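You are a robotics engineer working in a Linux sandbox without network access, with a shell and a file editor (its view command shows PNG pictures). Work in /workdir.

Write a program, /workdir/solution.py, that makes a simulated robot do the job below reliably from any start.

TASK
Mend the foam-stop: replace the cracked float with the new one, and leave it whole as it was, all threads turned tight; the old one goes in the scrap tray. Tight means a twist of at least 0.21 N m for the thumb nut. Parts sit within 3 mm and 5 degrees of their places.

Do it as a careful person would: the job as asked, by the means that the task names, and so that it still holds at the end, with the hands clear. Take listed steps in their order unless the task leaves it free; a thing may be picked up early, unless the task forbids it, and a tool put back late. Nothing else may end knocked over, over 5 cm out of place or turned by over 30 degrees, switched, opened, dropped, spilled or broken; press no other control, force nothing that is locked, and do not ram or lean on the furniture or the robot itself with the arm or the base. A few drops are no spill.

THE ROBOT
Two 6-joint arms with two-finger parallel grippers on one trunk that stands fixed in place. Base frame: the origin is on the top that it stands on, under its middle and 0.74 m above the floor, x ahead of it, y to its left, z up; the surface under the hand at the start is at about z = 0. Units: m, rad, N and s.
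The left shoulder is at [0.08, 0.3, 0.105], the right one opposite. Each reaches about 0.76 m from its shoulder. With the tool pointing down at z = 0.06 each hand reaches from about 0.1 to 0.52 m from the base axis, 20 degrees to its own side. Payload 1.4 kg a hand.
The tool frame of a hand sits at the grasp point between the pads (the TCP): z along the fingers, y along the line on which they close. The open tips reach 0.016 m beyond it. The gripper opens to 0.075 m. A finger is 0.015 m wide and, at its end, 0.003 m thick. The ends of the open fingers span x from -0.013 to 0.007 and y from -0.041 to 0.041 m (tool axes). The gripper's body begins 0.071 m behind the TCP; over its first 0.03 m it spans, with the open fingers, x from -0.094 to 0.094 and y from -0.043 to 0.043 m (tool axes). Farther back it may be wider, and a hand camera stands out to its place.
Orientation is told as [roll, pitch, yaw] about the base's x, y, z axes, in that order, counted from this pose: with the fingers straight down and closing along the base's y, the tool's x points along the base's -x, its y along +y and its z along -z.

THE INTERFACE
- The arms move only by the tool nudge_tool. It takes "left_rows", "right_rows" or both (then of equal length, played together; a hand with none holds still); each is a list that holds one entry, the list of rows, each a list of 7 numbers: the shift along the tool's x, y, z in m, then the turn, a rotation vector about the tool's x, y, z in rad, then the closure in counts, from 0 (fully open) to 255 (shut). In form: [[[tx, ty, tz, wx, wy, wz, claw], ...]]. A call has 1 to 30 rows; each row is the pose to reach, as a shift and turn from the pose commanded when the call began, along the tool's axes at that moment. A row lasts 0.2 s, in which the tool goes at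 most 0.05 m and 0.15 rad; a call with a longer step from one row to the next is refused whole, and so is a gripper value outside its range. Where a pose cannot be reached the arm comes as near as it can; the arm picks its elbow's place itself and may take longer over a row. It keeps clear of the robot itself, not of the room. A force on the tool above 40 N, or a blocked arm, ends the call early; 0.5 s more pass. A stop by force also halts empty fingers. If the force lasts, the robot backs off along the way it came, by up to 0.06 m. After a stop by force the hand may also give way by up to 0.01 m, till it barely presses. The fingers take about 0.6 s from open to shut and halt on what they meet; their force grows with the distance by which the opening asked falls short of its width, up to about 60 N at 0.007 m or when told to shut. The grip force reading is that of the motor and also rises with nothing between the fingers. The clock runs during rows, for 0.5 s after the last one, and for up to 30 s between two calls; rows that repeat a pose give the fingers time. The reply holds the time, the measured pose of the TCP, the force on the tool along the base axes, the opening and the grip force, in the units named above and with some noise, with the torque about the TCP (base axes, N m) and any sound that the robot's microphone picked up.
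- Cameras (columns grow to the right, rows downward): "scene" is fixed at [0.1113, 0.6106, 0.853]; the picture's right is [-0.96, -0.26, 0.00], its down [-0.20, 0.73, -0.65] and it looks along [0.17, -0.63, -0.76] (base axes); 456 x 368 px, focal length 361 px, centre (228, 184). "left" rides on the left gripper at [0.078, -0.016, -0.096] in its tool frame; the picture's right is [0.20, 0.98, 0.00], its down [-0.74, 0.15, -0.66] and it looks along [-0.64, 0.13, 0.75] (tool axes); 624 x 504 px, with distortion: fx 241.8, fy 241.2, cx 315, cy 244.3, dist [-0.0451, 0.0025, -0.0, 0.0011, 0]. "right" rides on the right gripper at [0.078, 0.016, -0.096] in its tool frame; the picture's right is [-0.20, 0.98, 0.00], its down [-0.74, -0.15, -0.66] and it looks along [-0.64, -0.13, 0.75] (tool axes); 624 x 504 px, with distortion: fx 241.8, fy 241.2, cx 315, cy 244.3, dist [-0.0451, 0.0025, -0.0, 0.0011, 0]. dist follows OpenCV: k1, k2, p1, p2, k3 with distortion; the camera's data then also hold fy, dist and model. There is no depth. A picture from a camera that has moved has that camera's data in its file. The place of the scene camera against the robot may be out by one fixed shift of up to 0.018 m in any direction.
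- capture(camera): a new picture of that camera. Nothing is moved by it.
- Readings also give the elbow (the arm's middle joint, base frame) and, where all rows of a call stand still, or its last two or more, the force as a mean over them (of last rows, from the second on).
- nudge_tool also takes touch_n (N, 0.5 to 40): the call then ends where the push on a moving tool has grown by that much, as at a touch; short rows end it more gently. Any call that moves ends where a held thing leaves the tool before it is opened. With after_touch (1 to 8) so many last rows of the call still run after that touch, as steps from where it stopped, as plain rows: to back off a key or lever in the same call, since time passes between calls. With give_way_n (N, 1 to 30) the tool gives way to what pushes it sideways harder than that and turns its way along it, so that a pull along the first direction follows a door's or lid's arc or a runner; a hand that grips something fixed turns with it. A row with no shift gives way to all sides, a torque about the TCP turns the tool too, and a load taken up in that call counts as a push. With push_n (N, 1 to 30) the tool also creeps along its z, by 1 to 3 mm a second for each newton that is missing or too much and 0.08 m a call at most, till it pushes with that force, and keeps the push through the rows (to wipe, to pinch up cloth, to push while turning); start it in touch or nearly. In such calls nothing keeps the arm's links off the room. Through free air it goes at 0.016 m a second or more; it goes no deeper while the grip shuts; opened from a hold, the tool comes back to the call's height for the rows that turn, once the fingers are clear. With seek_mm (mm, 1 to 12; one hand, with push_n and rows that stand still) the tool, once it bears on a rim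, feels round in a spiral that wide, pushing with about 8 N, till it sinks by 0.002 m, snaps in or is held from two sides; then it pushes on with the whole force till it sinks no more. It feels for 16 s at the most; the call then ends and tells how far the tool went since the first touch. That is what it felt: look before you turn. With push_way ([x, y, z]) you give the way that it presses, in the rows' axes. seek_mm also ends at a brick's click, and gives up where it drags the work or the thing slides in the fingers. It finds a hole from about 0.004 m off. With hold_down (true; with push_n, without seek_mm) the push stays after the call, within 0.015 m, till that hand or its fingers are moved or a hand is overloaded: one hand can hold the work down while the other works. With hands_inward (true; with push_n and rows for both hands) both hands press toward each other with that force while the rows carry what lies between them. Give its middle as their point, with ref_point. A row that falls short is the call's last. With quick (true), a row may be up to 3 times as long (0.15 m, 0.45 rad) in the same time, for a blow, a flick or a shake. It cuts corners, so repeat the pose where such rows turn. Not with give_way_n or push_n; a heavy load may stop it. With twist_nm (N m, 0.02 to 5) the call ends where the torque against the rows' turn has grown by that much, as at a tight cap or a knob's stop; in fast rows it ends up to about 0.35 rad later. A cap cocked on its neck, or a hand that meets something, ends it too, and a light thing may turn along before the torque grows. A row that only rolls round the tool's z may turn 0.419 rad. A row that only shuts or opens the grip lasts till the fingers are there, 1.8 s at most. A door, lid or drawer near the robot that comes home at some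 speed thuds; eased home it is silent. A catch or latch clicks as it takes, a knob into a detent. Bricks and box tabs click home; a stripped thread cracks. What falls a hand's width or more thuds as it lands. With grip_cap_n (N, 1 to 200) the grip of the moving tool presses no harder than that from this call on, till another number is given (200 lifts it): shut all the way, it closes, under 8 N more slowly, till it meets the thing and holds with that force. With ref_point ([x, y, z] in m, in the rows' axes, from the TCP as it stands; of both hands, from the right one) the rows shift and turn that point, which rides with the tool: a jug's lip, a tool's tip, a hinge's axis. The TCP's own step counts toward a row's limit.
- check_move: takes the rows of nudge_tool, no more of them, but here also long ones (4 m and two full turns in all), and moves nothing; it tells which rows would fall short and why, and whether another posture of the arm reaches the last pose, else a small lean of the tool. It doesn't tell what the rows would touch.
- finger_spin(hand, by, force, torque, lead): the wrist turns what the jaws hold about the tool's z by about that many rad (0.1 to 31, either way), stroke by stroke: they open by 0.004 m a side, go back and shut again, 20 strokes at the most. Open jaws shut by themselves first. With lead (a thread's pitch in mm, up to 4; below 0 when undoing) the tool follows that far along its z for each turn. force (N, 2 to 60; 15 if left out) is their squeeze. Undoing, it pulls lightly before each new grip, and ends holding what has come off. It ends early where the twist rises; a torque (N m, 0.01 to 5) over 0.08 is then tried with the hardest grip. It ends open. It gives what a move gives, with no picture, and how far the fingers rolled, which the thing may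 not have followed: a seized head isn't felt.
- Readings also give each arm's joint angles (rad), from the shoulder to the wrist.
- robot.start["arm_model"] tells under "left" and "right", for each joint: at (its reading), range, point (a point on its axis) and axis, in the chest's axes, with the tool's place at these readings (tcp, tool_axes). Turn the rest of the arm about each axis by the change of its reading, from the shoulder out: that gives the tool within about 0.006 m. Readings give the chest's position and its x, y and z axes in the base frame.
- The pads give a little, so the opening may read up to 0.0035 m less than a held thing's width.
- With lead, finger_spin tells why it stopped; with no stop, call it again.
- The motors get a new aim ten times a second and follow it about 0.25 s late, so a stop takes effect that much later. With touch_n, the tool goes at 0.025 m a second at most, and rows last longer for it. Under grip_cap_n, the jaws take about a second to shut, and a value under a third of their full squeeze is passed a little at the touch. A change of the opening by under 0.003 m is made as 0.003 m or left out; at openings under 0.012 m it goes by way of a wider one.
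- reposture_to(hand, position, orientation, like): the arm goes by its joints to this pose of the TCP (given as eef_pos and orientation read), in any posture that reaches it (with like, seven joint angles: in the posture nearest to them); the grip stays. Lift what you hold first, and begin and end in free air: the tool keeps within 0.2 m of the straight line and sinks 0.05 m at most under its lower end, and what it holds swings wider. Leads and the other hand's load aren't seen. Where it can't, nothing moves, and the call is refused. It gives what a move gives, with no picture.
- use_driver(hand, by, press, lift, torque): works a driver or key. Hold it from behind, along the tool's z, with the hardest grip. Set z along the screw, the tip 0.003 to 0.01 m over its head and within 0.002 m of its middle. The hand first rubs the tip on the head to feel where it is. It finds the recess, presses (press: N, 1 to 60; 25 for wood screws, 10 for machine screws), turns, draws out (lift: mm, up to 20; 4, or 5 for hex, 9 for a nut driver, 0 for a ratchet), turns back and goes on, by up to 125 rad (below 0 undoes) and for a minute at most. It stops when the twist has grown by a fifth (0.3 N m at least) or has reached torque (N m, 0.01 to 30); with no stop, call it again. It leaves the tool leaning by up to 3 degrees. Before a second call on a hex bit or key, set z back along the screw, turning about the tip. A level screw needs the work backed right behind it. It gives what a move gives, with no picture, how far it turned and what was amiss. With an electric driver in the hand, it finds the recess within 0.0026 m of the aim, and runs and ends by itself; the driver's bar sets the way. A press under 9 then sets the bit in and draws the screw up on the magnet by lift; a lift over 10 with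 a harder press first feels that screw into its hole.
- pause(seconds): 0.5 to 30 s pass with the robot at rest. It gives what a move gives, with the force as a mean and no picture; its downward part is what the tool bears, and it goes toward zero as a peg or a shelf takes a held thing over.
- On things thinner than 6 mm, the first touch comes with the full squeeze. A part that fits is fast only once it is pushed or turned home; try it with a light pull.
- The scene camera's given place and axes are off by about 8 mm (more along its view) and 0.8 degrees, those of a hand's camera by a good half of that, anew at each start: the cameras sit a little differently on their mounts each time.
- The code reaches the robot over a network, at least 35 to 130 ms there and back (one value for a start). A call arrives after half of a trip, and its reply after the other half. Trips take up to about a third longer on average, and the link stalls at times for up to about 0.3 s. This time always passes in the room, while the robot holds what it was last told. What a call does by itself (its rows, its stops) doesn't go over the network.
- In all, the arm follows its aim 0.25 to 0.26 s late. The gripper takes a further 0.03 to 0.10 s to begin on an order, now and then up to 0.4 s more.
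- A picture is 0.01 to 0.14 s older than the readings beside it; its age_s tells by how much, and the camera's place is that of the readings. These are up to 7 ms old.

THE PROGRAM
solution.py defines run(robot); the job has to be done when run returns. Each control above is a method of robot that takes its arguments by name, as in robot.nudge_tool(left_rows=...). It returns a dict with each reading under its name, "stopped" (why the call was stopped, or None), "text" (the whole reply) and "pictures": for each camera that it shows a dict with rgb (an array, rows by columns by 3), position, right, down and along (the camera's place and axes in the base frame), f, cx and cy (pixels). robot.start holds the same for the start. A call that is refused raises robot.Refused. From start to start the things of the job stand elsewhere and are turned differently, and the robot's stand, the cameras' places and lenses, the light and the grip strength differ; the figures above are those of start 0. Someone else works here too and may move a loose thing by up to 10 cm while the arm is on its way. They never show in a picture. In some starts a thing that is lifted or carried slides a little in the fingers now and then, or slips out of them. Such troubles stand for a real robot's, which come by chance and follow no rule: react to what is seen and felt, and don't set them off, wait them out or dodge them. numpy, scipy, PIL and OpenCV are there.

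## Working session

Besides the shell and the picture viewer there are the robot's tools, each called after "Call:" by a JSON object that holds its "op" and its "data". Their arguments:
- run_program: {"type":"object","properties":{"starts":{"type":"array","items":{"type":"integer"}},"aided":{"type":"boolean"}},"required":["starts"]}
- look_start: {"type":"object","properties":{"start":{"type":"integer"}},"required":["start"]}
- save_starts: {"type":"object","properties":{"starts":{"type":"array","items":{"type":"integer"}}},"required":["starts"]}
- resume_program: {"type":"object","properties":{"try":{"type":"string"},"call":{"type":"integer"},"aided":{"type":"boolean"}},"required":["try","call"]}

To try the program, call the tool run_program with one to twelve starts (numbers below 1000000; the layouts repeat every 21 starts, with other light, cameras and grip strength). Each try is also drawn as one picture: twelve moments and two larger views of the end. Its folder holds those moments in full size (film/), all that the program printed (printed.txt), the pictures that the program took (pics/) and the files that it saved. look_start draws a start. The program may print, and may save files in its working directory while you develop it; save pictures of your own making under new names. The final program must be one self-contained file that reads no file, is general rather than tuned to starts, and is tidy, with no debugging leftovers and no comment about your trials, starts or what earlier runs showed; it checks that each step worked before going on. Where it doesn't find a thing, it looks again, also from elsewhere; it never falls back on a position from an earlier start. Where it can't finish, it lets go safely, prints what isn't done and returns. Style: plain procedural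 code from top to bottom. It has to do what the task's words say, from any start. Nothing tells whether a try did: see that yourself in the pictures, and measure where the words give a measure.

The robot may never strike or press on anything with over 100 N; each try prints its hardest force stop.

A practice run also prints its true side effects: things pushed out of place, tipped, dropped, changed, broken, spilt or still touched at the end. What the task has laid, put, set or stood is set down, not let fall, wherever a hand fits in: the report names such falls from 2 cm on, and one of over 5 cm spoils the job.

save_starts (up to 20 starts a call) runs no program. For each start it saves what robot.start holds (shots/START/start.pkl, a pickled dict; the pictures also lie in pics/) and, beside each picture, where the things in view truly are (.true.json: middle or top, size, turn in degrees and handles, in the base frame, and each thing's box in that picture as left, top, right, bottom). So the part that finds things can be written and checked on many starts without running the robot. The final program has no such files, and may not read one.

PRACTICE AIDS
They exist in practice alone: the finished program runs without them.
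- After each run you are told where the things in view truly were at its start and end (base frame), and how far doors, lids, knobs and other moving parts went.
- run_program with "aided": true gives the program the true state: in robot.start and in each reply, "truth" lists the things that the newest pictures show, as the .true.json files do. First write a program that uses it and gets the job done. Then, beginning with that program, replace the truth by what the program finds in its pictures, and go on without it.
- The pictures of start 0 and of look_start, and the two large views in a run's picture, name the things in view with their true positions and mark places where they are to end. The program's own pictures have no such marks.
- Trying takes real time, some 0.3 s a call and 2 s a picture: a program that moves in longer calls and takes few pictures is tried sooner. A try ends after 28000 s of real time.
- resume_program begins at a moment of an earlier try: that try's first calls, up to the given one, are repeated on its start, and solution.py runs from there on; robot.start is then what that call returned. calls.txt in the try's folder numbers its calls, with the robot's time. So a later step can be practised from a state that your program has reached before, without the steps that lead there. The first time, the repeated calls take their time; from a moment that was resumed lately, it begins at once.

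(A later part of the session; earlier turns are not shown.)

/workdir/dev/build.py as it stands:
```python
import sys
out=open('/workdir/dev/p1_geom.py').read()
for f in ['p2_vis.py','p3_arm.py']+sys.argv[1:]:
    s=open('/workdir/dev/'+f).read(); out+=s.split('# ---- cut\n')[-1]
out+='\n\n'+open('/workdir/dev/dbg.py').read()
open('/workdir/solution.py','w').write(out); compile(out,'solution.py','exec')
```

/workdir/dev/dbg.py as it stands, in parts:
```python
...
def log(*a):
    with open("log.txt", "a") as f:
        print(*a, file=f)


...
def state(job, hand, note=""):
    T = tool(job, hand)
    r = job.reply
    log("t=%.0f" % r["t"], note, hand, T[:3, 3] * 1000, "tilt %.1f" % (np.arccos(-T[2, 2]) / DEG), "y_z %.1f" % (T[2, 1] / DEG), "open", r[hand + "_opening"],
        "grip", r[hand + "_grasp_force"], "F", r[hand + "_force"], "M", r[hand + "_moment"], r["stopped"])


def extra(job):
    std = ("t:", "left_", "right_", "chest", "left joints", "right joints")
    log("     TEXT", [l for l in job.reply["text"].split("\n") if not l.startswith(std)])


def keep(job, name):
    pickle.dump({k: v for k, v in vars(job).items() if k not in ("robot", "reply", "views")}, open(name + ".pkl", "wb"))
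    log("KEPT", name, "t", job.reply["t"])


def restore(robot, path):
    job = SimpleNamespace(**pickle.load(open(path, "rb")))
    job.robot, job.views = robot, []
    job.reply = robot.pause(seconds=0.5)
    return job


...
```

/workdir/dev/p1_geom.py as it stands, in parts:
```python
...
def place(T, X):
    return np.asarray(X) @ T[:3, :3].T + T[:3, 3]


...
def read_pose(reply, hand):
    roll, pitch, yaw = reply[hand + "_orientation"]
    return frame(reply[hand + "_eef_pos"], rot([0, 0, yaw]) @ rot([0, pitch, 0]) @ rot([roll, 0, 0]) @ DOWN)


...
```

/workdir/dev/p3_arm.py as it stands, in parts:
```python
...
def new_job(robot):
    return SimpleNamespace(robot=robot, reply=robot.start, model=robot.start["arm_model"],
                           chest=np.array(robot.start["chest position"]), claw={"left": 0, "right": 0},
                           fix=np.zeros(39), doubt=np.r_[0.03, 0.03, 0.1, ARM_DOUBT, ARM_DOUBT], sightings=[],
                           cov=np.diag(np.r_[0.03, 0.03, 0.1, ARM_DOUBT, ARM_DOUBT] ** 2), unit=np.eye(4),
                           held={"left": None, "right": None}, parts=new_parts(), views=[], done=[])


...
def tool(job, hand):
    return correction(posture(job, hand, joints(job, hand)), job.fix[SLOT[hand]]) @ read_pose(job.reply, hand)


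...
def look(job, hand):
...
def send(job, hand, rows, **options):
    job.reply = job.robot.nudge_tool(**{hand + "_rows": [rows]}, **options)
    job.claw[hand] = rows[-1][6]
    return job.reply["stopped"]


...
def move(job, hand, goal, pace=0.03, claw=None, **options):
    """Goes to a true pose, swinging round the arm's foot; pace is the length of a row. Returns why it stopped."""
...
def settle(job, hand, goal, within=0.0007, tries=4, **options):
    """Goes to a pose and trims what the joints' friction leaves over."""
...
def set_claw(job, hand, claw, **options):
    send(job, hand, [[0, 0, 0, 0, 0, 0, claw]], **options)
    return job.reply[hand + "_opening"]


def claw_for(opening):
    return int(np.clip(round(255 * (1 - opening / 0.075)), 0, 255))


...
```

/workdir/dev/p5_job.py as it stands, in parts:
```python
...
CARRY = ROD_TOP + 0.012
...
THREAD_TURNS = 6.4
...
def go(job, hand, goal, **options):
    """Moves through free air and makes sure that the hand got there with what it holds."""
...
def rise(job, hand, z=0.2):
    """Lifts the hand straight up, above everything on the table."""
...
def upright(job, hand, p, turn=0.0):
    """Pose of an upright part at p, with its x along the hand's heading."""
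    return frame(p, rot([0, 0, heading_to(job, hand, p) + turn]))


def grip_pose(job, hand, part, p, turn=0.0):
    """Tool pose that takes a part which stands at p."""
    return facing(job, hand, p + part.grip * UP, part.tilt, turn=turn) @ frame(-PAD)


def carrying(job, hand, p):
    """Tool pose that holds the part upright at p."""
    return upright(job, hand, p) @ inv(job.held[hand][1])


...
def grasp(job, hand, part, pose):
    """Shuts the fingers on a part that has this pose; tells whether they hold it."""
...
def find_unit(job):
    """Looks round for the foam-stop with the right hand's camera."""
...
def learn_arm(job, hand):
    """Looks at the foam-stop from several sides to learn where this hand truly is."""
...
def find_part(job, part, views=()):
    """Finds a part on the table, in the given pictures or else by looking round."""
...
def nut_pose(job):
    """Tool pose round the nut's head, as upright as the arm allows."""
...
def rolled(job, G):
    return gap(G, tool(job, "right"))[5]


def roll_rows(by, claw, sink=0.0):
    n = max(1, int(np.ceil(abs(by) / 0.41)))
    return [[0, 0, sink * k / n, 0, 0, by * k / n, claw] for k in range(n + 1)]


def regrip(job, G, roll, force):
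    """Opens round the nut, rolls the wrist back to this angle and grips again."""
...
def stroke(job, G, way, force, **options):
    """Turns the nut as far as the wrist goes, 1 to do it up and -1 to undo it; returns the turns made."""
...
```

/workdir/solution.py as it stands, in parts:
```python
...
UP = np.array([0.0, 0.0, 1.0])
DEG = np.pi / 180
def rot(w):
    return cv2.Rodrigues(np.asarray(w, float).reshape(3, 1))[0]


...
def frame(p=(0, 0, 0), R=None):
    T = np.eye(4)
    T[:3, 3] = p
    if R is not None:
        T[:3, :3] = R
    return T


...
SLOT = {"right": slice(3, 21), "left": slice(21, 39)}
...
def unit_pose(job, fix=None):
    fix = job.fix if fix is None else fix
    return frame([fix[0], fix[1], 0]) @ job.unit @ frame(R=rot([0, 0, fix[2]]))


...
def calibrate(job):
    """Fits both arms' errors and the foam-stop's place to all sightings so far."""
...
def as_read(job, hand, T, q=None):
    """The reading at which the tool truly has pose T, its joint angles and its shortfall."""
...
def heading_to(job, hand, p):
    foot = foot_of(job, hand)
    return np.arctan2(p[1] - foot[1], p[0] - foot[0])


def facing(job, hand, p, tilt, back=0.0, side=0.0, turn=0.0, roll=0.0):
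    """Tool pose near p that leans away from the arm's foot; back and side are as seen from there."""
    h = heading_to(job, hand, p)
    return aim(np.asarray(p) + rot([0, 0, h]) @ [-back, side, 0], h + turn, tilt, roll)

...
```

```bash
cd /workdir/dev; cat > k1.py <<'EOF'
import pickle,glob,sys,re
sys.path.insert(0,'/workdir')
import solution as S
from solution import *
import __main__
F={'1':(295,-102),'5':(295,-102),'16':(245,-152)}
st=pickle.load(open('/workdir/shots/0/start.pkl','rb'))
print(np.array(st['arm_model']['right']['range']).round(2).tolist())
print(np.array(st['arm_model']['right']['point']).round(3).tolist(), st['arm_model']['right']['tcp'])
for d in sorted(glob.glob('/workdir/runs/01[23]_start*')):
    n=d.split('start')[1]
    job=SimpleNamespace(**pickle.load(open(d+'/found.pkl','rb')))
    job.reply={'right_joint angles':[0.5,0.5,0,1.2,1.4,1.57,0]}
    job.reply=st
    p=unit_pose(job)[:3,3]+0.167*UP
    G=facing(job,'right',p,0)
    read,q,short=as_read(job,'right',G)
    true=np.r_[F.get(n,(295,-152)),167]
    h=heading_to(job,'right',true/1000)
    R=rot([0,0,-h])
    y=job.fix[SLOT['right']]
    print(n.rjust(2),'read-true (rad,tan,z)',R@(read[:3,3]*1000-true),'est-true',R@(p*1000-true),'dq',y[:6]/DEG,'cam',y[6:9]*1000)
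EOF
python3 k1.py
```

```text
[[-2.58, 3.02], [-1.54, 2.06], [0.0, 0.0], [0.03, 3.05], [-1.54, 1.54], [0.03, 3.11], [-2.06, 2.06]]
[[0.06, -0.3, -0.041], [0.08, -0.3, 0.0], [0.08, -0.3, 0.0], [0.198, -0.299, 0.236], [0.45, -0.297, 0.252], [0.487, -0.297, 0.177], [0.446, -0.297, 0.143]] [0.3973, -0.2965, 0.0134]
 1 read-true (rad,tan,z) [3.09 5.92 3.28] est-true [-5.57 -5.1   0.  ] dq [ 0.05  0.    0.55  1.39  3.46 -1.93] cam [ 1.02 -0.52 -3.91]
 3 read-true (rad,tan,z) [ 0.58 -0.72 -0.48] est-true [ 0.06 -4.27  0.  ] dq [-0.04 -0.33 -0.28  0.02  0.34 -3.12] cam [0.87 1.59 1.43]
11 read-true (rad,tan,z) [ 1.61 10.31  3.17] est-true [-16.62   1.58   0.  ] dq [-0.01 -0.48  0.75  2.98  2.18 -2.95] cam [-6.78 -0.73  3.54]
12 read-true (rad,tan,z) [ 1.25 -0.78  0.06] est-true [1.2  0.47 0.  ] dq [ 0.03 -0.31 -0.13 -0.33  0.14  1.95] cam [ 6.36 -0.65 -0.23]
13 read-true (rad,tan,z) [ 0.29  1.69 -0.32] est-true [-2.25 -3.11  0.  ] dq [ 0.01 -0.06 -0.32  0.47  1.27 -1.58] cam [ 3.11 -2.86 -4.29]
15 read-true (rad,tan,z) [-1.18 -0.3  -0.87] est-true [  1.48 -10.76   0.  ] dq [ 0.09 -0.85 -0.04 -1.23  3.8   0.23] cam [ 7.2   3.3  -7.07]
16 read-true (rad,tan,z) [-0.14 -2.12 -1.24] est-true [ 1.95 -6.27  0.  ] dq [ 0.05 -0.48 -0.38 -0.64  1.73  0.89] cam [-0.19 -0.29  2.48]
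 2 read-true (rad,tan,z) [2.21 7.47 0.39] est-true [-12.04  -0.54   0.  ] dq [ 0.04  0.1   0.17  3.    2.43 -1.59] cam [ 1.25  2.2  -6.54]
 4 read-true (rad,tan,z) [0.81 4.72 1.19] est-true [-11.18  -0.75   0.  ] dq [ 0.05  0.04  0.26  2.4   1.95 -0.18] cam [-0.33  4.71 -2.72]
 5 read-true (rad,tan,z) [ 3.36 -2.11  3.06] est-true [0.84 4.07 0.  ] dq [ 0.01  0.19  0.33  0.28 -1.38  2.79] cam [-4.33  2.06 -4.51]
 6 read-true (rad,tan,z) [-1.08 -2.71  0.67] est-true [ 6.  -6.5  0. ] dq [ 0.01 -0.37 -0.27 -1.89  1.13 -0.55] cam [ 9.52 -0.44 -7.89]
 7 read-true (rad,tan,z) [0.7  2.63 0.35] est-true [-2.41 -4.28  0.  ] dq [ 0.06 -0.25 -0.16  0.59  2.59  0.33] cam [-1.35 -1.38 -3.75]
 8 read-true (rad,tan,z) [ 3.32 -1.23  0.97] est-true [0.07 5.12 0.  ] dq [-0.01 -0.32  0.08  0.3  -1.6   2.4 ] cam [ 4.63 -1.08 -5.75]
 9 read-true (rad,tan,z) [-1.24 -2.3   1.24] est-true [ 4.07 -5.42  0.  ] dq [-0.   -0.09 -0.35 -1.24  0.49 -2.07] cam [-5.42 -4.03  8.47]
```

```bash
cd /workdir/dev; cat > k2.py <<'EOF'
import pickle,glob,sys,re
sys.path.insert(0,'/workdir')
import solution as S
from solution import *
F={'1':(295,-102),'5':(295,-102),'16':(245,-152)}
st=pickle.load(open('/workdir/shots/0/start.pkl','rb'))
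rows=[]
for d in sorted(glob.glob('/workdir/runs/01[23]_start*')):
    n=d.split('start')[1]
    import os
    f=d+'/apart.pkl' if os.path.exists(d+'/apart.pkl') else d+'/found.pkl'
    job=SimpleNamespace(**pickle.load(open(f,'rb')))
    job.reply=st
    U=unit_pose(job); yaw=np.arctan2(U[1,0],U[0,0]); yaw0=round(yaw/(np.pi/2))*np.pi/2
    true=np.r_[F.get(n,(295,-152)),0]/1000
    job.unit=frame(true,rot([0,0,yaw0])); job.fix[:3]=0
    job.doubt[:3]=1e-5
    for h in SLOT:
        dd=job.doubt[SLOT[h]]; dd[:3]=3*DEG; dd[3:6]=4*DEG; dd[15:18]=[.02,.02,.01]
    for s in job.sightings: s[0]['known']=False
    for k in range(3):
        for s in job.sightings: s[0]['known']=False
        calibrate(job)
    calibrate(job)
    for h in SLOT:
        if h=='left' and 'apart' not in f: continue
        y=job.fix[SLOT[h]]; sd=np.sqrt(np.diag(job.cov))[SLOT[h]]
        print(n.rjust(2),h[0],'yaw %.1f'%((yaw-yaw0)/DEG),'dq',y[:6]/DEG,'foot',y[15:18]*1000,'sag',y[12:15]/DEG)
print(sd[:6]/DEG,sd[15:18]*1000, np.sqrt(np.diag(job.cov))[SLOT['right']][:6]/DEG,np.sqrt(np.diag(job.cov))[SLOT['right']][15:]*1000)
EOF
python3 k2.py
```

```text
 1 r yaw -1.0 dq [ 1.49 -0.02  0.71  1.48  3.47 -2.12] foot [ 5.93  2.03 -1.27] sag [-0.06 -0.07 -0.07]
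 1 l yaw -1.0 dq [-0.21  0.06  0.49 -1.04  0.74 -2.14] foot [-3.87 -2.79  0.47] sag [-0.01 -0.02 -0.03]
 3 r yaw -0.3 dq [ 0.27 -0.33 -0.32  0.09  0.3  -3.23] foot [-1.21  2.34  0.06] sag [-0.03 -0.    0.  ]
 3 l yaw -0.3 dq [-1.33  0.38  0.39 -0.17 -2.05 -1.04] foot [-3.33  0.08 -0.93] sag [-0.01 -0.01 -0.02]
11 r yaw -0.8 dq [ 0.66 -0.67  1.36  2.74  2.16 -3.05] foot [16.93  5.19  0.87] sag [-0.    0.03  0.08]
12 r yaw -0.7 dq [-0.12 -0.33  0.22 -0.57  0.12  1.87] foot [-1.33 -0.59  1.82] sag [-0.02  0.01 -0.  ]
12 l yaw -0.7 dq [-0.35  0.45  0.26 -2.02  1.28 -2.98] foot [-12.78  -6.4    0.71] sag [-0.02 -0.05 -0.11]
13 r yaw -0.4 dq [ 0.28 -0.12  0.09  0.07  1.24 -1.71] foot [0.69 2.56 2.98] sag [-0.01  0.03  0.04]
15 r yaw -1.2 dq [ 1.28 -1.15  0.38 -1.46  3.8   0.18] foot [-3.64  3.65  1.23] sag [-0.01  0.   -0.01]
16 r yaw 0.5 dq [ 0.52 -0.57 -0.1  -0.93  1.66  0.6 ] foot [-4.08  1.92  1.96] sag [-0.02  0.02  0.05]
16 l yaw 0.5 dq [ 0.32  0.74 -0.69  1.72  1.84  1.14] foot [ 3.33  3.04 -2.1 ] sag [ 0.   -0.02 -0.02]
 2 r yaw -1.7 dq [ 1.63  0.13  0.08  3.13  2.44 -1.66] foot [14.01  0.84 -0.55] sag [-0.06 -0.03 -0.  ]
 4 r yaw -2.3 dq [ 0.74  0.17 -0.13  2.82  1.92 -0.42] foot [11.05  3.84 -2.55] sag [-0.07 -0.04 -0.04]
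 4 l yaw -2.3 dq [ 0.01 -0.32  0.67 -3.76  1.84 -3.88] foot [-20.03  -8.6   -0.33] sag [-0.   -0.03 -0.06]
 5 r yaw -0.6 dq [-0.31  0.23  0.5   0.31 -1.39  2.61] foot [ 1.04 -2.37 -0.45] sag [-0.06 -0.09 -0.11]
 5 l yaw -0.6 dq [-0.24 -0.13  0.63 -2.38  0.75 -1.79] foot [-8.62 -2.42 -0.62] sag [-0.  0.  0.]
 6 r yaw 0.9 dq [ 0.36 -0.5   0.26 -2.32  1.09 -0.82] foot [-7.8   0.64  2.74] sag [-0.01  0.    0.  ]
 6 l yaw 0.9 dq [ 0.18 -0.21  0.7   1.9   2.66  1.15] foot [ 7.54 -2.18 -3.49] sag [-0.   -0.01 -0.02]
 7 r yaw -0.6 dq [ 0.91 -0.09 -0.35  0.72  2.58  0.24] foot [ 1.89  1.22 -0.47] sag [-0.02 -0.01 -0.06]
 7 l yaw -0.6 dq [-0.2  -0.88  0.78 -0.08  1.08  2.48] foot [-1.55 -4.32 -2.59] sag [-0.01 -0.   -0.03]
 8 r yaw -0.1 dq [-0.56 -0.43  0.34  0.18 -1.65  2.21] foot [ 1.51 -2.24  0.57] sag [-0.02 -0.01 -0.  ]
 8 l yaw -0.1 dq [-0.15 -0.15  1.75 -0.7   1.27 -1.16] foot [-0.59 -5.36  3.79] sag [-0.01 -0.03 -0.06]
 9 r yaw 0.1 dq [ 0.14  0.05 -0.43 -1.25  0.45 -2.27] foot [-6.18  1.54  0.44] sag [-0.03 -0.   -0.01]
 9 l yaw 0.1 dq [ 0.49 -0.05  0.42 -0.74  2.51  0.81] foot [-3.61 -2.97 -0.34] sag [-0.01 -0.03 -0.06]
[0.52 1.41 1.49 0.67 0.42 0.49] [4.2  5.68 4.42] [0.31 0.38 0.78 0.49 0.15 0.34] [1.38 1.31 1.89]
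```

```bash
cd /workdir/dev; cat >> k2.py <<'EOF'
EOF
python3 - <<'EOF'
s=open('k2.py').read()
s=s.replace("""        print(n.rjust(2),h[0],'yaw %.1f'%((yaw-yaw0)/DEG),'dq',y[:6]/DEG,'foot',y[15:18]*1000,'sag',y[12:15]/DEG)""",
"""        s0=pickle.load(open('/workdir/shots/%s/start.pkl'%n,'rb')); job.reply=s0
        e=tool(job,h)[:3,3]-read_pose(s0,h)[:3,3]
        print(n.rjust(2),h[0],'dq',y[:6]/DEG,'home err',e*1000,'read',read_pose(s0,h)[:3,3]*1000, s0[h+'_orientation'], np.array(job.model[h]['point'][0])*1000)""")
open('k3.py','w').write(s)
EOF
python3 k3.py
```

```text
 1 r dq [ 1.49 -0.02  0.71  1.48  3.47 -2.12] home err [-2.98 -1.17 -1.67] read [ 397.7 -296.2  117.7] [0.005, 0.035, 0.0] [  60.  -300.   -40.9]
 1 l dq [-0.21  0.06  0.49 -1.04  0.74 -2.14] home err [-2.73  2.25 -5.6 ] read [397.2 296.7 109.4] [-0.005, 0.023, 0.0] [ 60.  300.  -40.9]
 3 r dq [ 0.27 -0.33 -0.32  0.09  0.3  -3.23] home err [-1.73  0.53  0.72] read [ 397.  -296.7  118.2] [0.003, 0.037, -0.004] [  60.  -300.   -40.9]
 3 l dq [-1.33  0.38  0.39 -0.17 -2.05 -1.04] home err [-5.51  2.71 -7.6 ] read [397.6 296.5 110.1] [-0.007, 0.023, 0.0] [ 60.  300.  -40.9]
11 r dq [ 0.66 -0.67  1.36  2.74  2.16 -3.05] home err [-1.75  0.16 -0.98] read [ 398.8 -297.3  116.4] [0.004, 0.032, -0.003] [  60.  -300.   -40.9]
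12 r dq [-0.12 -0.33  0.22 -0.57  0.12  1.87] home err [-1.4  -0.25 -0.25] read [ 397.4 -296.6  118.4] [0.003, 0.035, 0.0] [  60.  -300.   -40.9]
12 l dq [-0.35  0.45  0.26 -2.02  1.28 -2.98] home err [-5.89  1.65 -6.17] read [396.2 296.8 110. ] [-0.003, 0.028, 0.002] [ 60.  300.  -40.9]
13 r dq [ 0.28 -0.12  0.09  0.07  1.24 -1.71] home err [-1.41 -1.26 -0.16] read [ 387.  -221.3  124.5] [-0.009, 0.021, 0.0] [  60.  -300.   -40.9]
15 r dq [ 1.28 -1.15  0.38 -1.46  3.8   0.18] home err [-0.58  0.36  2.02] read [ 397.1 -296.8  118.7] [0.005, 0.038, -0.004] [  60.  -300.   -40.9]
16 r dq [ 0.52 -0.57 -0.1  -0.93  1.66  0.6 ] home err [-1.92 -0.18  1.4 ] read [ 306.1 -297.4  124.3] [0.004, 0.028, -0.002] [  60.  -300.   -40.9]
16 l dq [ 0.32  0.74 -0.69  1.72  1.84  1.14] home err [-2.03  5.67 -5.53] read [398.  296.2 116.3] [-0.005, 0.019, 0.0] [ 60.  300.  -40.9]
 2 r dq [ 1.63  0.13  0.08  3.13  2.44 -1.66] home err [-0.15  1.61  1.34] read [ 398.5 -296.8  116.8] [0.004, 0.031, -0.004] [  60.  -300.   -40.9]
 4 r dq [ 0.74  0.17 -0.13  2.82  1.92 -0.42] home err [-0.83  2.11  0.16] read [ 399.1 -297.2  117.7] [0.002, 0.029, -0.004] [  60.  -300.   -40.9]
 4 l dq [ 0.01 -0.32  0.67 -3.76  1.84 -3.88] home err [-7.83 -0.47 -6.8 ] read [395.2 297.3 112.5] [-0.002, 0.032, 0.002] [ 60.  300.  -40.9]
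 5 r dq [-0.31  0.23  0.5   0.31 -1.39  2.61] home err [-1.92  1.83 -2.5 ] read [ 397.6 -296.8  117.8] [0.004, 0.035, 0.001] [  60.  -300.   -40.9]
 5 l dq [-0.24 -0.13  0.63 -2.38  0.75 -1.79] home err [-2.84  2.53 -7.75] read [396.4 296.8 109.8] [-0.004, 0.026, 0.0] [ 60.  300.  -40.9]
 6 r dq [ 0.36 -0.5   0.26 -2.32  1.09 -0.82] home err [-0.69 -0.97 -0.89] read [ 396.8 -296.9  118.7] [0.005, 0.04, -0.002] [  60.  -300.   -40.9]
 6 l dq [ 0.18 -0.21  0.7   1.9   2.66  1.15] home err [-4.61  3.74 -6.17] read [398.1 296.7 108.8] [-0.004, 0.021, 0.002] [ 60.  300.  -40.9]
 7 r dq [ 0.91 -0.09 -0.35  0.72  2.58  0.24] home err [-0.85 -0.8  -0.22] read [ 397.3 -296.8  118. ] [0.005, 0.037, -0.002] [  60.  -300.   -40.9]
 7 l dq [-0.2  -0.88  0.78 -0.08  1.08  2.48] home err [-5.83 -1.89 -3.84] read [396.8 296.1 109.7] [-0.005, 0.026, -0.002] [ 60.  300.  -40.9]
 8 r dq [-0.56 -0.43  0.34  0.18 -1.65  2.21] home err [-1.82  0.95 -0.49] read [ 397.5 -296.7  117.7] [0.005, 0.039, 0.0] [  60.  -300.   -40.9]
 8 l dq [-0.15 -0.15  1.75 -0.7   1.27 -1.16] home err [-5.94  0.11 -4.59] read [396.9 296.3 109.8] [-0.004, 0.024, 0.0] [ 60.  300.  -40.9]
 9 r dq [ 0.14  0.05 -0.43 -1.25  0.45 -2.27] home err [-0.59 -0.66 -1.68] read [ 397.1 -296.8  118.3] [0.003, 0.039, -0.002] [  60.  -300.   -40.9]
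 9 l dq [ 0.49 -0.05  0.42 -0.74  2.51  0.81] home err [-3.15  0.78 -4.74] read [396.9 296.8 109.3] [-0.004, 0.026, 0.002] [ 60.  300.  -40.9]
[0.52 1.41 1.49 0.67 0.42 0.49] [4.2  5.68 4.42] [0.31 0.38 0.78 0.49 0.15 0.34] [1.38 1.31 1.89]
```

```bash
cd /workdir/runs; sed -n '68,93p' 013_start2/calls.txt | tr '\n' ';'; echo; sed -n '68,100p' 013_start11/calls.txt | tr '\n' ';'; echo; grep -v "^  fit" 013_start11/log.txt | cut -c1-200 | head -12; ls 013_start2/film; cat ../dev/e5.py
```

```text
68 109.7 s nudge_tool;69 110.4 s nudge_tool;70 111.8 s nudge_tool;71 113.1 s nudge_tool;72 113.9 s nudge_tool;73 114.8 s nudge_tool;74 115.8 s nudge_tool;75 116.6 s nudge_tool;76 117.4 s nudge_tool;77 119.1 s nudge_tool;78 119.9 s nudge_tool;79 120.7 s nudge_tool;80 121.6 s nudge_tool;81 124.2 s nudge_tool;82 126.8 s nudge_tool;83 128.0 s nudge_tool;84 128.8 s nudge_tool;85 129.8 s nudge_tool;86 131.3 s pause;87 131.4 s capture;88 131.4 s capture;89 131.5 s capture;90 133.1 s pause;91 133.2 s capture;92 133.2 s capture;93 133.3 s capture;
68 113.5 s nudge_tool;69 114.8 s nudge_tool;70 115.6 s nudge_tool;71 116.5 s nudge_tool;72 117.5 s nudge_tool;73 118.3 s nudge_tool;74 120.1 s nudge_tool;75 120.9 s nudge_tool;76 121.6 s nudge_tool;77 122.6 s nudge_tool;78 125.2 s nudge_tool;79 128.2 s nudge_tool;80 129.2 s nudge_tool;81 130.0 s nudge_tool;82 131.0 s nudge_tool;83 132.6 s nudge_tool;84 133.9 s nudge_tool;85 134.9 s nudge_tool;86 136.2 s nudge_tool;87 136.3 s capture;88 137.4 s nudge_tool;89 138.2 s nudge_tool;90 140.3 s nudge_tool;91 141.6 s nudge_tool;92 142.4 s nudge_tool;93 143.4 s nudge_tool;94 144.3 s nudge_tool;95 145.2 s nudge_tool;96 146.0 s nudge_tool;97 147.0 s nudge_tool;98 148.7 s nudge_tool;99 149.5 s nudge_tool;100 150.3 s nudge_tool;
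right unit [ 280.09 -159.52    0.  ] dq [-0.01 -0.48  0.75  2.98  2.18 -2.95] cam [-6.78 -0.73  3.54] [-0.    0.21  0.31]
  found new float [ 241.42 -273.25    0.46]
     TRUE new float [0.259, -0.266, 0.02] yaw 111.0 tilt 0
KEPT found t 18.0
t=29 stroke 1.89..-1.90 right [ 281.73 -160.91  170.46] tilt 1.3 y_z 1.3 open 0.03 grip 56.2 F [-2.9, 1.0, -0.2] M [0.23, -0.46, 0.06] None
t=37 stroke 1.89..-1.90 right [ 281.53 -161.15  170.35] tilt 0.8 y_z 0.8 open 0.0305 grip 21.3 F [-2.7, 1.2, 0.8] M [0.01, -0.1, -0.03] None
t=45 stroke 1.90..-1.90 right [ 281.5  -160.87  169.3 ] tilt 0.6 y_z 0.6 open 0.031 grip 22.3 F [-1.2, 0.0, 0.4] M [-0.07, 0.09, 0.06] None
t=52 stroke 1.90..-1.89 right [ 281.9  -160.83  169.23] tilt 0.8 y_z 0.8 open 0.0312 grip 21.0 F [-1.6, -0.3, -0.2] M [0.26, -0.19, -0.04] None
t=59 stroke 1.89..-1.89 right [ 281.83 -161.14  169.43] tilt 1.0 y_z 1.0 open 0.0312 grip 21.4 F [-1.8, -0.1, 1.2] M [0.2, -0.2, -0.01] None
t=66 stroke 1.89..-1.89 right [ 281.77 -161.04  169.46] tilt 0.7 y_z 0.7 open 0.031 grip 21.6 F [-1.7, -1.0, 0.1] M [0.05, -0.03, -0.06] None
t=75 stroke 1.89..-1.89 right [ 281.56 -160.89  169.61] tilt 0.5 y_z 0.5 open 0.031 grip 21.4 F [-0.4, 0.8, 1.6] M [-0.08, 0.13, -0.05] None
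t=84 stroke 1.89..-1.90 right [ 281.25 -160.67  168.56] tilt 0.9 y_z 0.9 open 0.0305 grip 21.2 F [-2.2, 0.4, -0.8] M [0.08, 0.02, -0.02] None
00_0s.png
01_10s.png
02_22s.png
03_33s.png
04_45s.png
05_57s.png
06_79s.png
07_94s.png
08_107s.png
09_119s.png
10_131s.png
11_133s.png

def run(robot):
    job=restore(robot,'/workdir/runs/009_start0/snug.pkl'); h='right'
    look(job,h)
    def yaw(): return [t['yaw'] for t in job.reply['truth'] if t['name']=='thumb nut']
    set_claw(job,h,claw_for(.044)); c=job.claw[h]
    send(job,h,[[0,0,0,0,0,-.4*k,c] for k in range(1,7)]); state(job,h,'back')
    set_claw(job,h,255,grip_cap_n=40); state(job,h,'shut'); a=joints(job,h)[5]; cmd=0
    def turn(d):
        send(job,h,[[0,0,0,0,0,d,255]]*4)
        r=job.reply; log('cmd %.3f q %.3f'%(cmd+d,joints(job,h)[5]-a),'M',r['right_moment'],'F',r['right_force'],yaw(),r['right_opening'],r['stopped'],[l for l in r['text'].split('\\n') if 'sound' in l or 'heard' in l or 'crack' in l],[k for k in r if not k.startswith(('left_','right_','chest')) and k not in('t','text','stopped','pictures','truth')])
        return d
    for i in range(30):
        cmd+=turn(.02)
        if job.reply['right_moment'][2]>.32: break
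    log('LOOSEN')
    for i in range(22): cmd+=turn(-.02)
    log('TIGHTEN')
    set_claw(job,h,255,grip_cap_n=200)
    for i in range(45): cmd+=turn(.03)
    extra(job)
```

```bash
cd /workdir/dev; cat > e6.py <<'EOF'

def nt(job):
    log("      ", [(t["name"][:8], t["centre"], t["yaw"], t["tilt"]) for t in job.reply.get("truth", []) if t["name"] in ("thumb nut", "chamber cover") and "centre" in t])

def run(robot):
    job = new_job(robot)
    nut, cover, chamber, old, new = job.parts
    find_unit(job)
    learn_arm(job, "right")
    find_part(job, new, job.views[::-1])
    rise(job, "right")
    go(job, "right", facing(job, "right", unit_pose(job)[:3, 3] + 0.195 * UP, 10 * DEG))
    G, turns = nut_pose(job), 0.0
    settle(job, "right", G, pace=0.012, claw=claw_for(0.044))
    while turns < THREAD_TURNS:
        turns += max(0.1, stroke(job, G, -1, 60 if not turns else 25)); nt(job)
    send(job, "right", roll_rows(-rolled(job, G), claw_for(0.044))); nt(job)
    keep(job, "turned")
    look(job, "right")
    U = unit_pose(job); p = place(U, nut.seat * UP); hand = "right"
    G = grip_pose(job, hand, nut, p)
    move(job, hand, G, pace=0.012); nt(job)
    settle(job, hand, G, within=0.001, tries=3); nt(job)
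    look(job, "right")
    grasp(job, hand, nut, upright(job, hand, p)); nt(job)
    look(job, "right")
    for k in range(3):
        move(job, hand, carrying(job, hand, place(U, CARRY * UP)), pace=0.005, touch_n=6 + 3 * k); state(job, hand, "pull"); nt(job); extra(job)
        look(job, "right")
EOF
python3 build.py p4_parts.py p5_job.py e6.py
```

```text
(no output)
```

Call:
{"op": "run_program", "data": {"starts": [2,11], "aided": true}}

```text
start 2: the program ran to its end; ended at 114 s after 77 calls; force stops 0; side effects: fob nut is still touched; picture: runs/014_start2/film.png
truly, at the start (base frame, m): new float middle [0.363, -0.302, 0.02], turned 174.0 degrees; clear chamber middle [0.295, -0.152, 0.087], turned -90.0 degrees; chamber cover middle [0.295, -0.152, 0.136], turned -90.0 degrees; thumb nut middle [0.295, -0.152, 0.158], turned -90.0 degrees; cracked float middle [0.295, -0.152, 0.07], turned -90.0 degrees; scrap tray top [0.365, 0.315, 0.004], turned -61.0 degrees; scrap tray middle [0.365, 0.315, 0.015], turned -61.0 degrees; leaflet middle [0.534, -0.163, 0.133], turned -83.0 degrees; cup of pale blue paint middle [0.155, 0.128, 0.045], turned -78.0 degrees
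truly, at the end (base frame, m): new float middle [0.363, -0.302, 0.02], turned 174.0 degrees; clear chamber middle [0.295, -0.152, 0.087], turned -90.0 degrees; chamber cover middle [0.295, -0.152, 0.137], turned -90.0 degrees; thumb nut middle [0.295, -0.152, 0.185], turned 94.0 degrees; cracked float middle [0.295, -0.152, 0.07], turned -90.0 degrees; scrap tray top [0.365, 0.315, 0.004], turned -61.0 degrees; scrap tray middle [0.365, 0.315, 0.015], turned -61.0 degrees; leaflet middle [0.534, -0.163, 0.133], turned -83.0 degrees; cup of pale blue paint middle [0.155, 0.128, 0.045], turned -78.0 degrees

start 11: the program ran to its end; ended at 118 s after 79 calls; force stops 0; side effects: fob nut is still touched; picture: runs/014_start11/film.png
truly, at the start (base frame, m): new float middle [0.259, -0.266, 0.02], turned 111.0 degrees; clear chamber middle [0.295, -0.152, 0.087], turned -90.0 degrees; chamber cover middle [0.295, -0.152, 0.136], turned -90.0 degrees; thumb nut middle [0.295, -0.152, 0.158], turned -90.0 degrees; cracked float middle [0.295, -0.152, 0.07], turned -90.0 degrees; scrap tray top [0.385, 0.231, 0.004], turned -109.0 degrees; scrap tray middle [0.385, 0.231, 0.015], turned -109.0 degrees; cup of pale blue paint middle [0.155, 0.128, 0.045], turned -78.0 degrees; leaflet middle [0.614, -0.012, 0.133], turned -92.0 degrees
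truly, at the end (base frame, m): new float middle [0.259, -0.266, 0.02], turned 111.0 degrees; clear chamber middle [0.295, -0.152, 0.087], turned -90.0 degrees; chamber cover middle [0.295, -0.152, 0.137], turned -90.0 degrees; thumb nut middle [0.295, -0.152, 0.183], turned -85.0 degrees; cracked float middle [0.295, -0.152, 0.07], turned -90.0 degrees; scrap tray top [0.385, 0.231, 0.004], turned -109.0 degrees; scrap tray middle [0.385, 0.231, 0.015], turned -109.0 degrees; cup of pale blue paint middle [0.155, 0.128, 0.045], turned -78.0 degrees; leaflet middle [0.614, -0.012, 0.133], turned -92.0 degrees
```

```bash
cd /workdir/runs; for s in 2 11; do echo "=== $s"; grep -v "^  fit" 014_start$s/log.txt | cut -c1-200; done
```

```text
=== 2
right unit [ 284.76 -159.45    0.  ] dq [ 0.04 -0.05  0.15  3.08  2.53 -1.56] cam [ 1.3   2.32 -6.53] [0.42 0.46 0.02]
  found new float [ 347.08 -311.19    0.52]
     TRUE new float [0.363, -0.302, 0.02] yaw 174.0 tilt 0
t=29 stroke 1.90..-1.90 right [ 285.33 -160.51  169.29] tilt 0.8 y_z 0.7 open 0.0302 grip 51.9 F [1.9, 1.2, 2.1] M [-0.28, 0.43, 0.02] None
       [('chamber ', [0.295, -0.152, 0.137], -90.0, 0), ('thumb nu', [0.295, -0.152, 0.159], 127.0, 0)]
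t=37 stroke 1.89..-1.89 right [ 284.81 -160.35  168.97] tilt 0.7 y_z 0.7 open 0.0307 grip 23.4 F [-1.0, 0.2, 3.2] M [0.11, 0.0, -0.04] None
       [('chamber ', [0.295, -0.152, 0.137], -90.0, 0), ('thumb nu', [0.295, -0.152, 0.159], -18.0, 0)]
t=44 stroke 1.89..-1.89 right [ 285.61 -160.68  169.91] tilt 1.0 y_z 0.9 open 0.0309 grip 24.6 F [-1.3, -0.5, -1.5] M [0.33, -0.2, -0.05] None
       [('chamber ', [0.295, -0.152, 0.137], -90.0, 0), ('thumb nu', [0.295, -0.152, 0.16], -166.0, 0)]
t=51 stroke 1.89..-1.90 right [ 284.94 -160.28  169.17] tilt 0.8 y_z 0.7 open 0.0311 grip 23.9 F [-0.3, 0.0, 1.4] M [-0.01, 0.14, -0.02] None
       [('chamber ', [0.295, -0.152, 0.137], -90.0, 0), ('thumb nu', [0.295, -0.152, 0.16], 50.0, 0)]
t=60 stroke 1.89..-1.90 right [ 285.12 -160.63  170.39] tilt 0.2 y_z 0.1 open 0.0311 grip 24.4 F [-0.2, 1.0, 0.8] M [-0.1, 0.2, -0.06] None
       [('chamber ', [0.295, -0.152, 0.137], -90.0, 0), ('thumb nu', [0.295, -0.152, 0.161], -96.0, 0)]
t=69 stroke 1.89..-1.90 right [ 284.92 -160.71  169.28] tilt 0.7 y_z 0.6 open 0.0311 grip 24.7 F [-1.9, 0.8, 3.7] M [-0.1, 0.09, -0.06] None
       [('chamber ', [0.295, -0.152, 0.137], -90.0, 0), ('thumb nu', [0.295, -0.152, 0.162], 116.0, 0)]
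t=76 stroke 1.89..-1.88 right [ 285.04 -159.88  170.27] tilt 1.1 y_z 1.1 open 0.0308 grip 24.3 F [-2.5, -1.0, 0.7] M [0.35, -0.17, -0.09] None
       [('chamber ', [0.295, -0.152, 0.137], -90.0, 0), ('thumb nu', [0.295, -0.152, 0.162], -30.0, 0)]
t=84 stroke 1.89..-1.89 right [ 284.63 -160.82  169.76] tilt 0.6 y_z 0.4 open 0.0309 grip 24.4 F [-0.5, 0.5, 1.2] M [0.05, 0.08, -0.03] None
       [('chamber ', [0.295, -0.152, 0.137], -90.0, 0), ('thumb nu', [0.295, -0.152, 0.163], 178.0, 0)]
t=90 stroke 1.89..-1.90 right [ 284.39 -159.91  169.83] tilt 0.5 y_z 0.4 open 0.0311 grip 24.2 F [0.4, 0.9, -0.1] M [-0.04, 0.12, -0.04] None
       [('chamber ', [0.295, -0.152, 0.137], -90.0, 0), ('thumb nu', [0.295, -0.152, 0.163], 25.0, 0)]
t=98 stroke 1.90..-1.90 right [ 284.53 -160.08  169.87] tilt 1.2 y_z 1.1 open 0.0308 grip 23.8 F [-0.9, 1.1, -0.2] M [-0.09, 0.01, -0.02] None
       [('chamber ', [0.295, -0.152, 0.137], -90.0, 0), ('thumb nu', [0.295, -0.152, 0.164], -119.0, 0)]
t=106 stroke 1.90..-1.90 right [ 285.15 -160.2   169.27] tilt 0.1 y_z 0.1 open 0.0304 grip 25.3 F [-0.6, 0.5, 1.0] M [-0.02, 0.01, -0.01] None
       [('chamber ', [0.295, -0.152, 0.137], -90.0, 0), ('thumb nu', [0.295, -0.152, 0.165], 95.0, 1)]
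       [('chamber ', [0.295, -0.152, 0.137], -90.0, 0), ('thumb nu', [0.295, -0.152, 0.164], 95.0, 0)]
KEPT turned t 107.5
       [('chamber ', [0.295, -0.152, 0.137], -90.0, 0), ('thumb nu', [0.295, -0.152, 0.164], 95.0, 0)]
       [('chamber ', [0.295, -0.152, 0.137], -90.0, 0), ('thumb nu', [0.295, -0.152, 0.164], 95.0, 0)]
t=111 shut on thumb nut right [ 283.37 -159.57  174.45] tilt 9.5 y_z 0.4 open 0.0311 grip 23.7 F [-0.3, -0.6, 0.0] M [0.0, -0.01, 0.0] None
       [('chamber ', [0.295, -0.152, 0.137], -90.0, 0), ('thumb nu', [0.295, -0.152, 0.164], 94.0, 0)]
t=112 pull right [ 284.09 -159.87  193.54] tilt 9.5 y_z 0.4 open 0.0311 grip 24.2 F [-0.3, 0.3, -1.2] M [0.02, -0.01, 0.0] None
       [('chamber ', [0.295, -0.152, 0.137], -90.0, 0), ('thumb nu', [0.295, -0.152, 0.183], 94.0, 0)]
     TEXT []
t=113 pull right [ 283.38 -160.46  194.28] tilt 9.3 y_z 0.5 open 0.0311 grip 23.8 F [-0.7, 1.0, -0.5] M [0.0, 0.0, -0.02] None
       [('chamber ', [0.295, -0.152, 0.137], -90.0, 0), ('thumb nu', [0.294, -0.153, 0.184], 94.0, 0)]
     TEXT []
t=114 pull right [ 284.5  -160.05  195.74] tilt 9.5 y_z 0.4 open 0.0311 grip 24.5 F [0.3, -0.7, 0.1] M [0.0, 0.01, -0.02] None
       [('chamber ', [0.295, -0.152, 0.137], -90.0, 0), ('thumb nu', [0.295, -0.152, 0.185], 94.0, 0)]
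     TEXT []
=== 11
right unit [ 280.17 -159.05    0.  ] dq [-0.01 -0.42  0.73  2.95  2.09 -3.11] cam [-6.8  -0.54  3.56] [-0.01  0.16  0.31]
  found new float [ 242.16 -273.17    0.4 ]
     TRUE new float [0.259, -0.266, 0.02] yaw 111.0 tilt 0
t=29 stroke 1.89..-1.89 right [ 282.31 -160.88  169.6 ] tilt 1.5 y_z 1.5 open 0.0302 grip 56.3 F [-0.2, 1.4, 0.1] M [-0.07, 0.16, -0.04] None
       [('chamber ', [0.295, -0.152, 0.137], -90.0, 0), ('thumb nu', [0.295, -0.152, 0.159], 127.0, 0)]
t=38 stroke 1.89..-1.89 right [ 281.81 -160.73  169.2 ] tilt 0.6 y_z 0.6 open 0.0305 grip 20.9 F [-3.3, -0.6, -0.1] M [0.15, -0.26, -0.07] None
       [('chamber ', [0.295, -0.152, 0.137], -90.0, 0), ('thumb nu', [0.295, -0.152, 0.159], -52.0, 0)]
t=45 stroke 1.89..-1.88 right [ 282.75 -160.84  169.61] tilt 1.0 y_z 1.0 open 0.0305 grip 21.1 F [-2.4, -2.9, -0.8] M [0.38, -0.26, -0.08] None
       [('chamber ', [0.295, -0.152, 0.137], -90.0, 0), ('thumb nu', [0.295, -0.152, 0.16], 155.0, 0)]
t=53 stroke 1.89..-1.89 right [ 282.45 -161.01  169.8 ] tilt 0.7 y_z 0.7 open 0.031 grip 21.2 F [-0.8, -1.2, 0.2] M [0.12, -0.17, -0.02] None
       [('chamber ', [0.295, -0.152, 0.137], -90.0, 0), ('thumb nu', [0.295, -0.152, 0.16], -1.0, 0)]
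t=61 stroke 1.89..-1.90 right [ 281.35 -160.33  169.07] tilt 0.9 y_z 0.8 open 0.0305 grip 20.5 F [0.3, 0.8, 1.3] M [-0.09, 0.16, -0.04] None
       [('chamber ', [0.295, -0.152, 0.137], -90.0, 0), ('thumb nu', [0.295, -0.152, 0.161], -170.0, 0)]
t=68 stroke 1.90..-1.89 right [ 282.28 -160.97  170.28] tilt 1.0 y_z 0.9 open 0.0307 grip 21.3 F [0.0, 1.2, -0.1] M [0.05, -0.06, -0.08] None
       [('chamber ', [0.295, -0.152, 0.137], -90.0, 0), ('thumb nu', [0.295, -0.152, 0.161], 35.0, 0)]
t=75 stroke 1.89..-1.89 right [ 281.86 -160.6   170.38] tilt 0.9 y_z 0.8 open 0.0312 grip 21.6 F [-1.2, 0.1, 0.4] M [-0.07, 0.07, -0.05] None
       [('chamber ', [0.295, -0.152, 0.137], -90.0, 0), ('thumb nu', [0.295, -0.152, 0.162], -128.0, 0)]
t=83 stroke 1.89..-1.89 right [ 281.7  -160.37  167.67] tilt 0.9 y_z 0.9 open 0.031 grip 22.0 F [-1.0, -0.1, -0.5] M [0.03, 0.03, -0.06] None
       [('chamber ', [0.295, -0.152, 0.137], -90.0, 0), ('thumb nu', [0.295, -0.152, 0.162], 77.0, 0)]
t=92 stroke 1.89..-1.90 right [ 280.98 -159.75  171.19] tilt 0.6 y_z 0.3 open 0.0307 grip 21.1 F [-1.3, 1.4, 0.7] M [-0.08, 0.17, -0.05] None
       [('chamber ', [0.295, -0.152, 0.137], -90.0, 0), ('thumb nu', [0.295, -0.152, 0.163], -79.0, 0)]
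t=100 stroke 1.89..-1.89 right [ 281.11 -160.29  168.84] tilt 0.9 y_z 0.8 open 0.0305 grip 21.5 F [-0.7, 1.0, 0.0] M [0.12, -0.21, -0.04] None
       [('chamber ', [0.295, -0.152, 0.137], -90.0, 0), ('thumb nu', [0.295, -0.152, 0.164], 128.0, 0)]
t=107 stroke 1.89..-1.90 right [ 282.74 -160.87  170.64] tilt 0.6 y_z 0.6 open 0.0307 grip 21.4 F [-0.7, -0.3, 1.2] M [0.0, 0.02, 0.01] None
       [('chamber ', [0.295, -0.152, 0.137], -90.0, 0), ('thumb nu', [0.295, -0.152, 0.165], -25.0, 2)]
       [('chamber ', [0.295, -0.152, 0.137], -90.0, 0), ('thumb nu', [0.295, -0.152, 0.164], -85.0, 0)]
KEPT turned t 109.0
       [('chamber ', [0.295, -0.152, 0.137], -90.0, 0), ('thumb nu', [0.295, -0.152, 0.164], -85.0, 0)]
       [('chamber ', [0.295, -0.152, 0.137], -90.0, 0), ('thumb nu', [0.295, -0.152, 0.164], -85.0, 0)]
t=114 shut on thumb nut right [ 279.24 -159.38  174.65] tilt 8.9 y_z -0.0 open 0.031 grip 21.0 F [-1.5, -1.7, -0.1] M [0.07, -0.08, 0.0] None
       [('chamber ', [0.295, -0.152, 0.137], -90.0, 0), ('thumb nu', [0.295, -0.152, 0.164], -85.0, 0)]
t=116 pull right [ 279.03 -160.06  195.44] tilt 9.2 y_z -0.0 open 0.031 grip 20.6 F [-0.3, -0.6, -0.8] M [0.04, -0.01, -0.03] None
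       [('chamber ', [0.295, -0.152, 0.137], -90.0, 0), ('thumb nu', [0.294, -0.152, 0.184], -85.0, 1)]
     TEXT []
t=117 pull right [ 279.49 -159.09  195.15] tilt 9.1 y_z -0.0 open 0.031 grip 21.4 F [0.7, -1.0, 0.0] M [0.0, 0.0, 0.04] None
       [('chamber ', [0.295, -0.152, 0.137], -90.0, 0), ('thumb nu', [0.295, -0.152, 0.184], -85.0, 1)]
     TEXT []
t=118 pull right [ 279.16 -159.81  194.22] tilt 9.0 y_z -0.0 open 0.031 grip 21.2 F [0.6, 0.8, 0.7] M [-0.02, 0.02, 0.0] None
       [('chamber ', [0.295, -0.152, 0.137], -90.0, 0), ('thumb nu', [0.295, -0.152, 0.183], -85.0, 1)]
     TEXT []
```

```bash
cd /workdir/dev; sed -n '60,70p' ../runs/013_start2/calls.txt | tr '\n' ';'; cat > e7.py <<'EOF'

def nt(job):
    log("      ", [(t["name"][:8], t["centre"], t["yaw"], t["tilt"]) for t in job.reply.get("truth", []) if t["name"] in ("thumb nut",) and "centre" in t])

def run(robot):
    job = restore(robot, "/workdir/runs/013_start2/found.pkl")
    log([t for t in robot.start.get("truth", [])][:8])
    nut = job.parts[0]; hand = "right"
    job.claw[hand] = 255
    look(job, hand); state(job, hand, "start"); nt(job)
    for k in range(2):
        send(job, hand, [[0, 0, -0.003 * j, 0, 0, 0, 255] for j in range(1, 4)], touch_n=6 + 4 * k); state(job, hand, "pull"); nt(job)
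    set_claw(job, hand, claw_for(0.055)); nt(job)
    G = nut_pose(job)
    settle(job, hand, G); nt(job); look(job, hand)
    regrip(job, G, 1.0, 25); nt(job)
    for k in range(14):
        send(job, hand, [[0, 0, 0, 0, 0, -0.2, 255]] * 2); state(job, hand, "turn"); nt(job)
    send(job, hand, [[0, 0, -0.003 * j, 0, 0, 0, 255] for j in range(1, 4)], touch_n=6); state(job, hand, "pull"); nt(job)
EOF
python3 build.py p4_parts.py p5_job.py e7.py
```

```text
60 95.9 s nudge_tool;61 98.5 s nudge_tool;62 101.4 s nudge_tool;63 102.2 s nudge_tool;64 103.0 s nudge_tool;65 104.3 s nudge_tool;66 106.9 s nudge_tool;67 108.7 s nudge_tool;68 109.7 s nudge_tool;69 110.4 s nudge_tool;70 111.8 s nudge_tool;
```

Call:
{"op": "resume_program", "data": {"try": "013_start2", "call": 70, "aided": true}}

```text
start 2: the program ran to its end; ended at 139 s after 29 calls; force stops 0; side effects: fob nut is still touched; picture: runs/015_start2/film.png
truly, at the start (base frame, m): new float middle [0.363, -0.302, 0.02], turned 174.0 degrees; clear chamber middle [0.295, -0.152, 0.087], turned -90.0 degrees; chamber cover middle [0.295, -0.152, 0.136], turned -90.0 degrees; thumb nut middle [0.295, -0.152, 0.158], turned -90.0 degrees; cracked float middle [0.295, -0.152, 0.07], turned -90.0 degrees; scrap tray top [0.365, 0.315, 0.004], turned -61.0 degrees; scrap tray middle [0.365, 0.315, 0.015], turned -61.0 degrees; leaflet middle [0.534, -0.163, 0.133], turned -83.0 degrees; cup of pale blue paint middle [0.155, 0.128, 0.045], turned -78.0 degrees
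truly, at the end (base frame, m): new float middle [0.363, -0.302, 0.02], turned 174.0 degrees; clear chamber middle [0.295, -0.152, 0.087], turned -90.0 degrees; chamber cover middle [0.295, -0.152, 0.137], turned -91.0 degrees; thumb nut middle [0.298, -0.152, 0.173], turned -129.0 degrees; cracked float middle [0.295, -0.152, 0.07], turned -90.0 degrees; scrap tray top [0.365, 0.315, 0.004], turned -61.0 degrees; scrap tray middle [0.365, 0.315, 0.015], turned -61.0 degrees; leaflet middle [0.534, -0.163, 0.133], turned -83.0 degrees; cup of pale blue paint middle [0.155, 0.128, 0.045], turned -78.0 degrees
```

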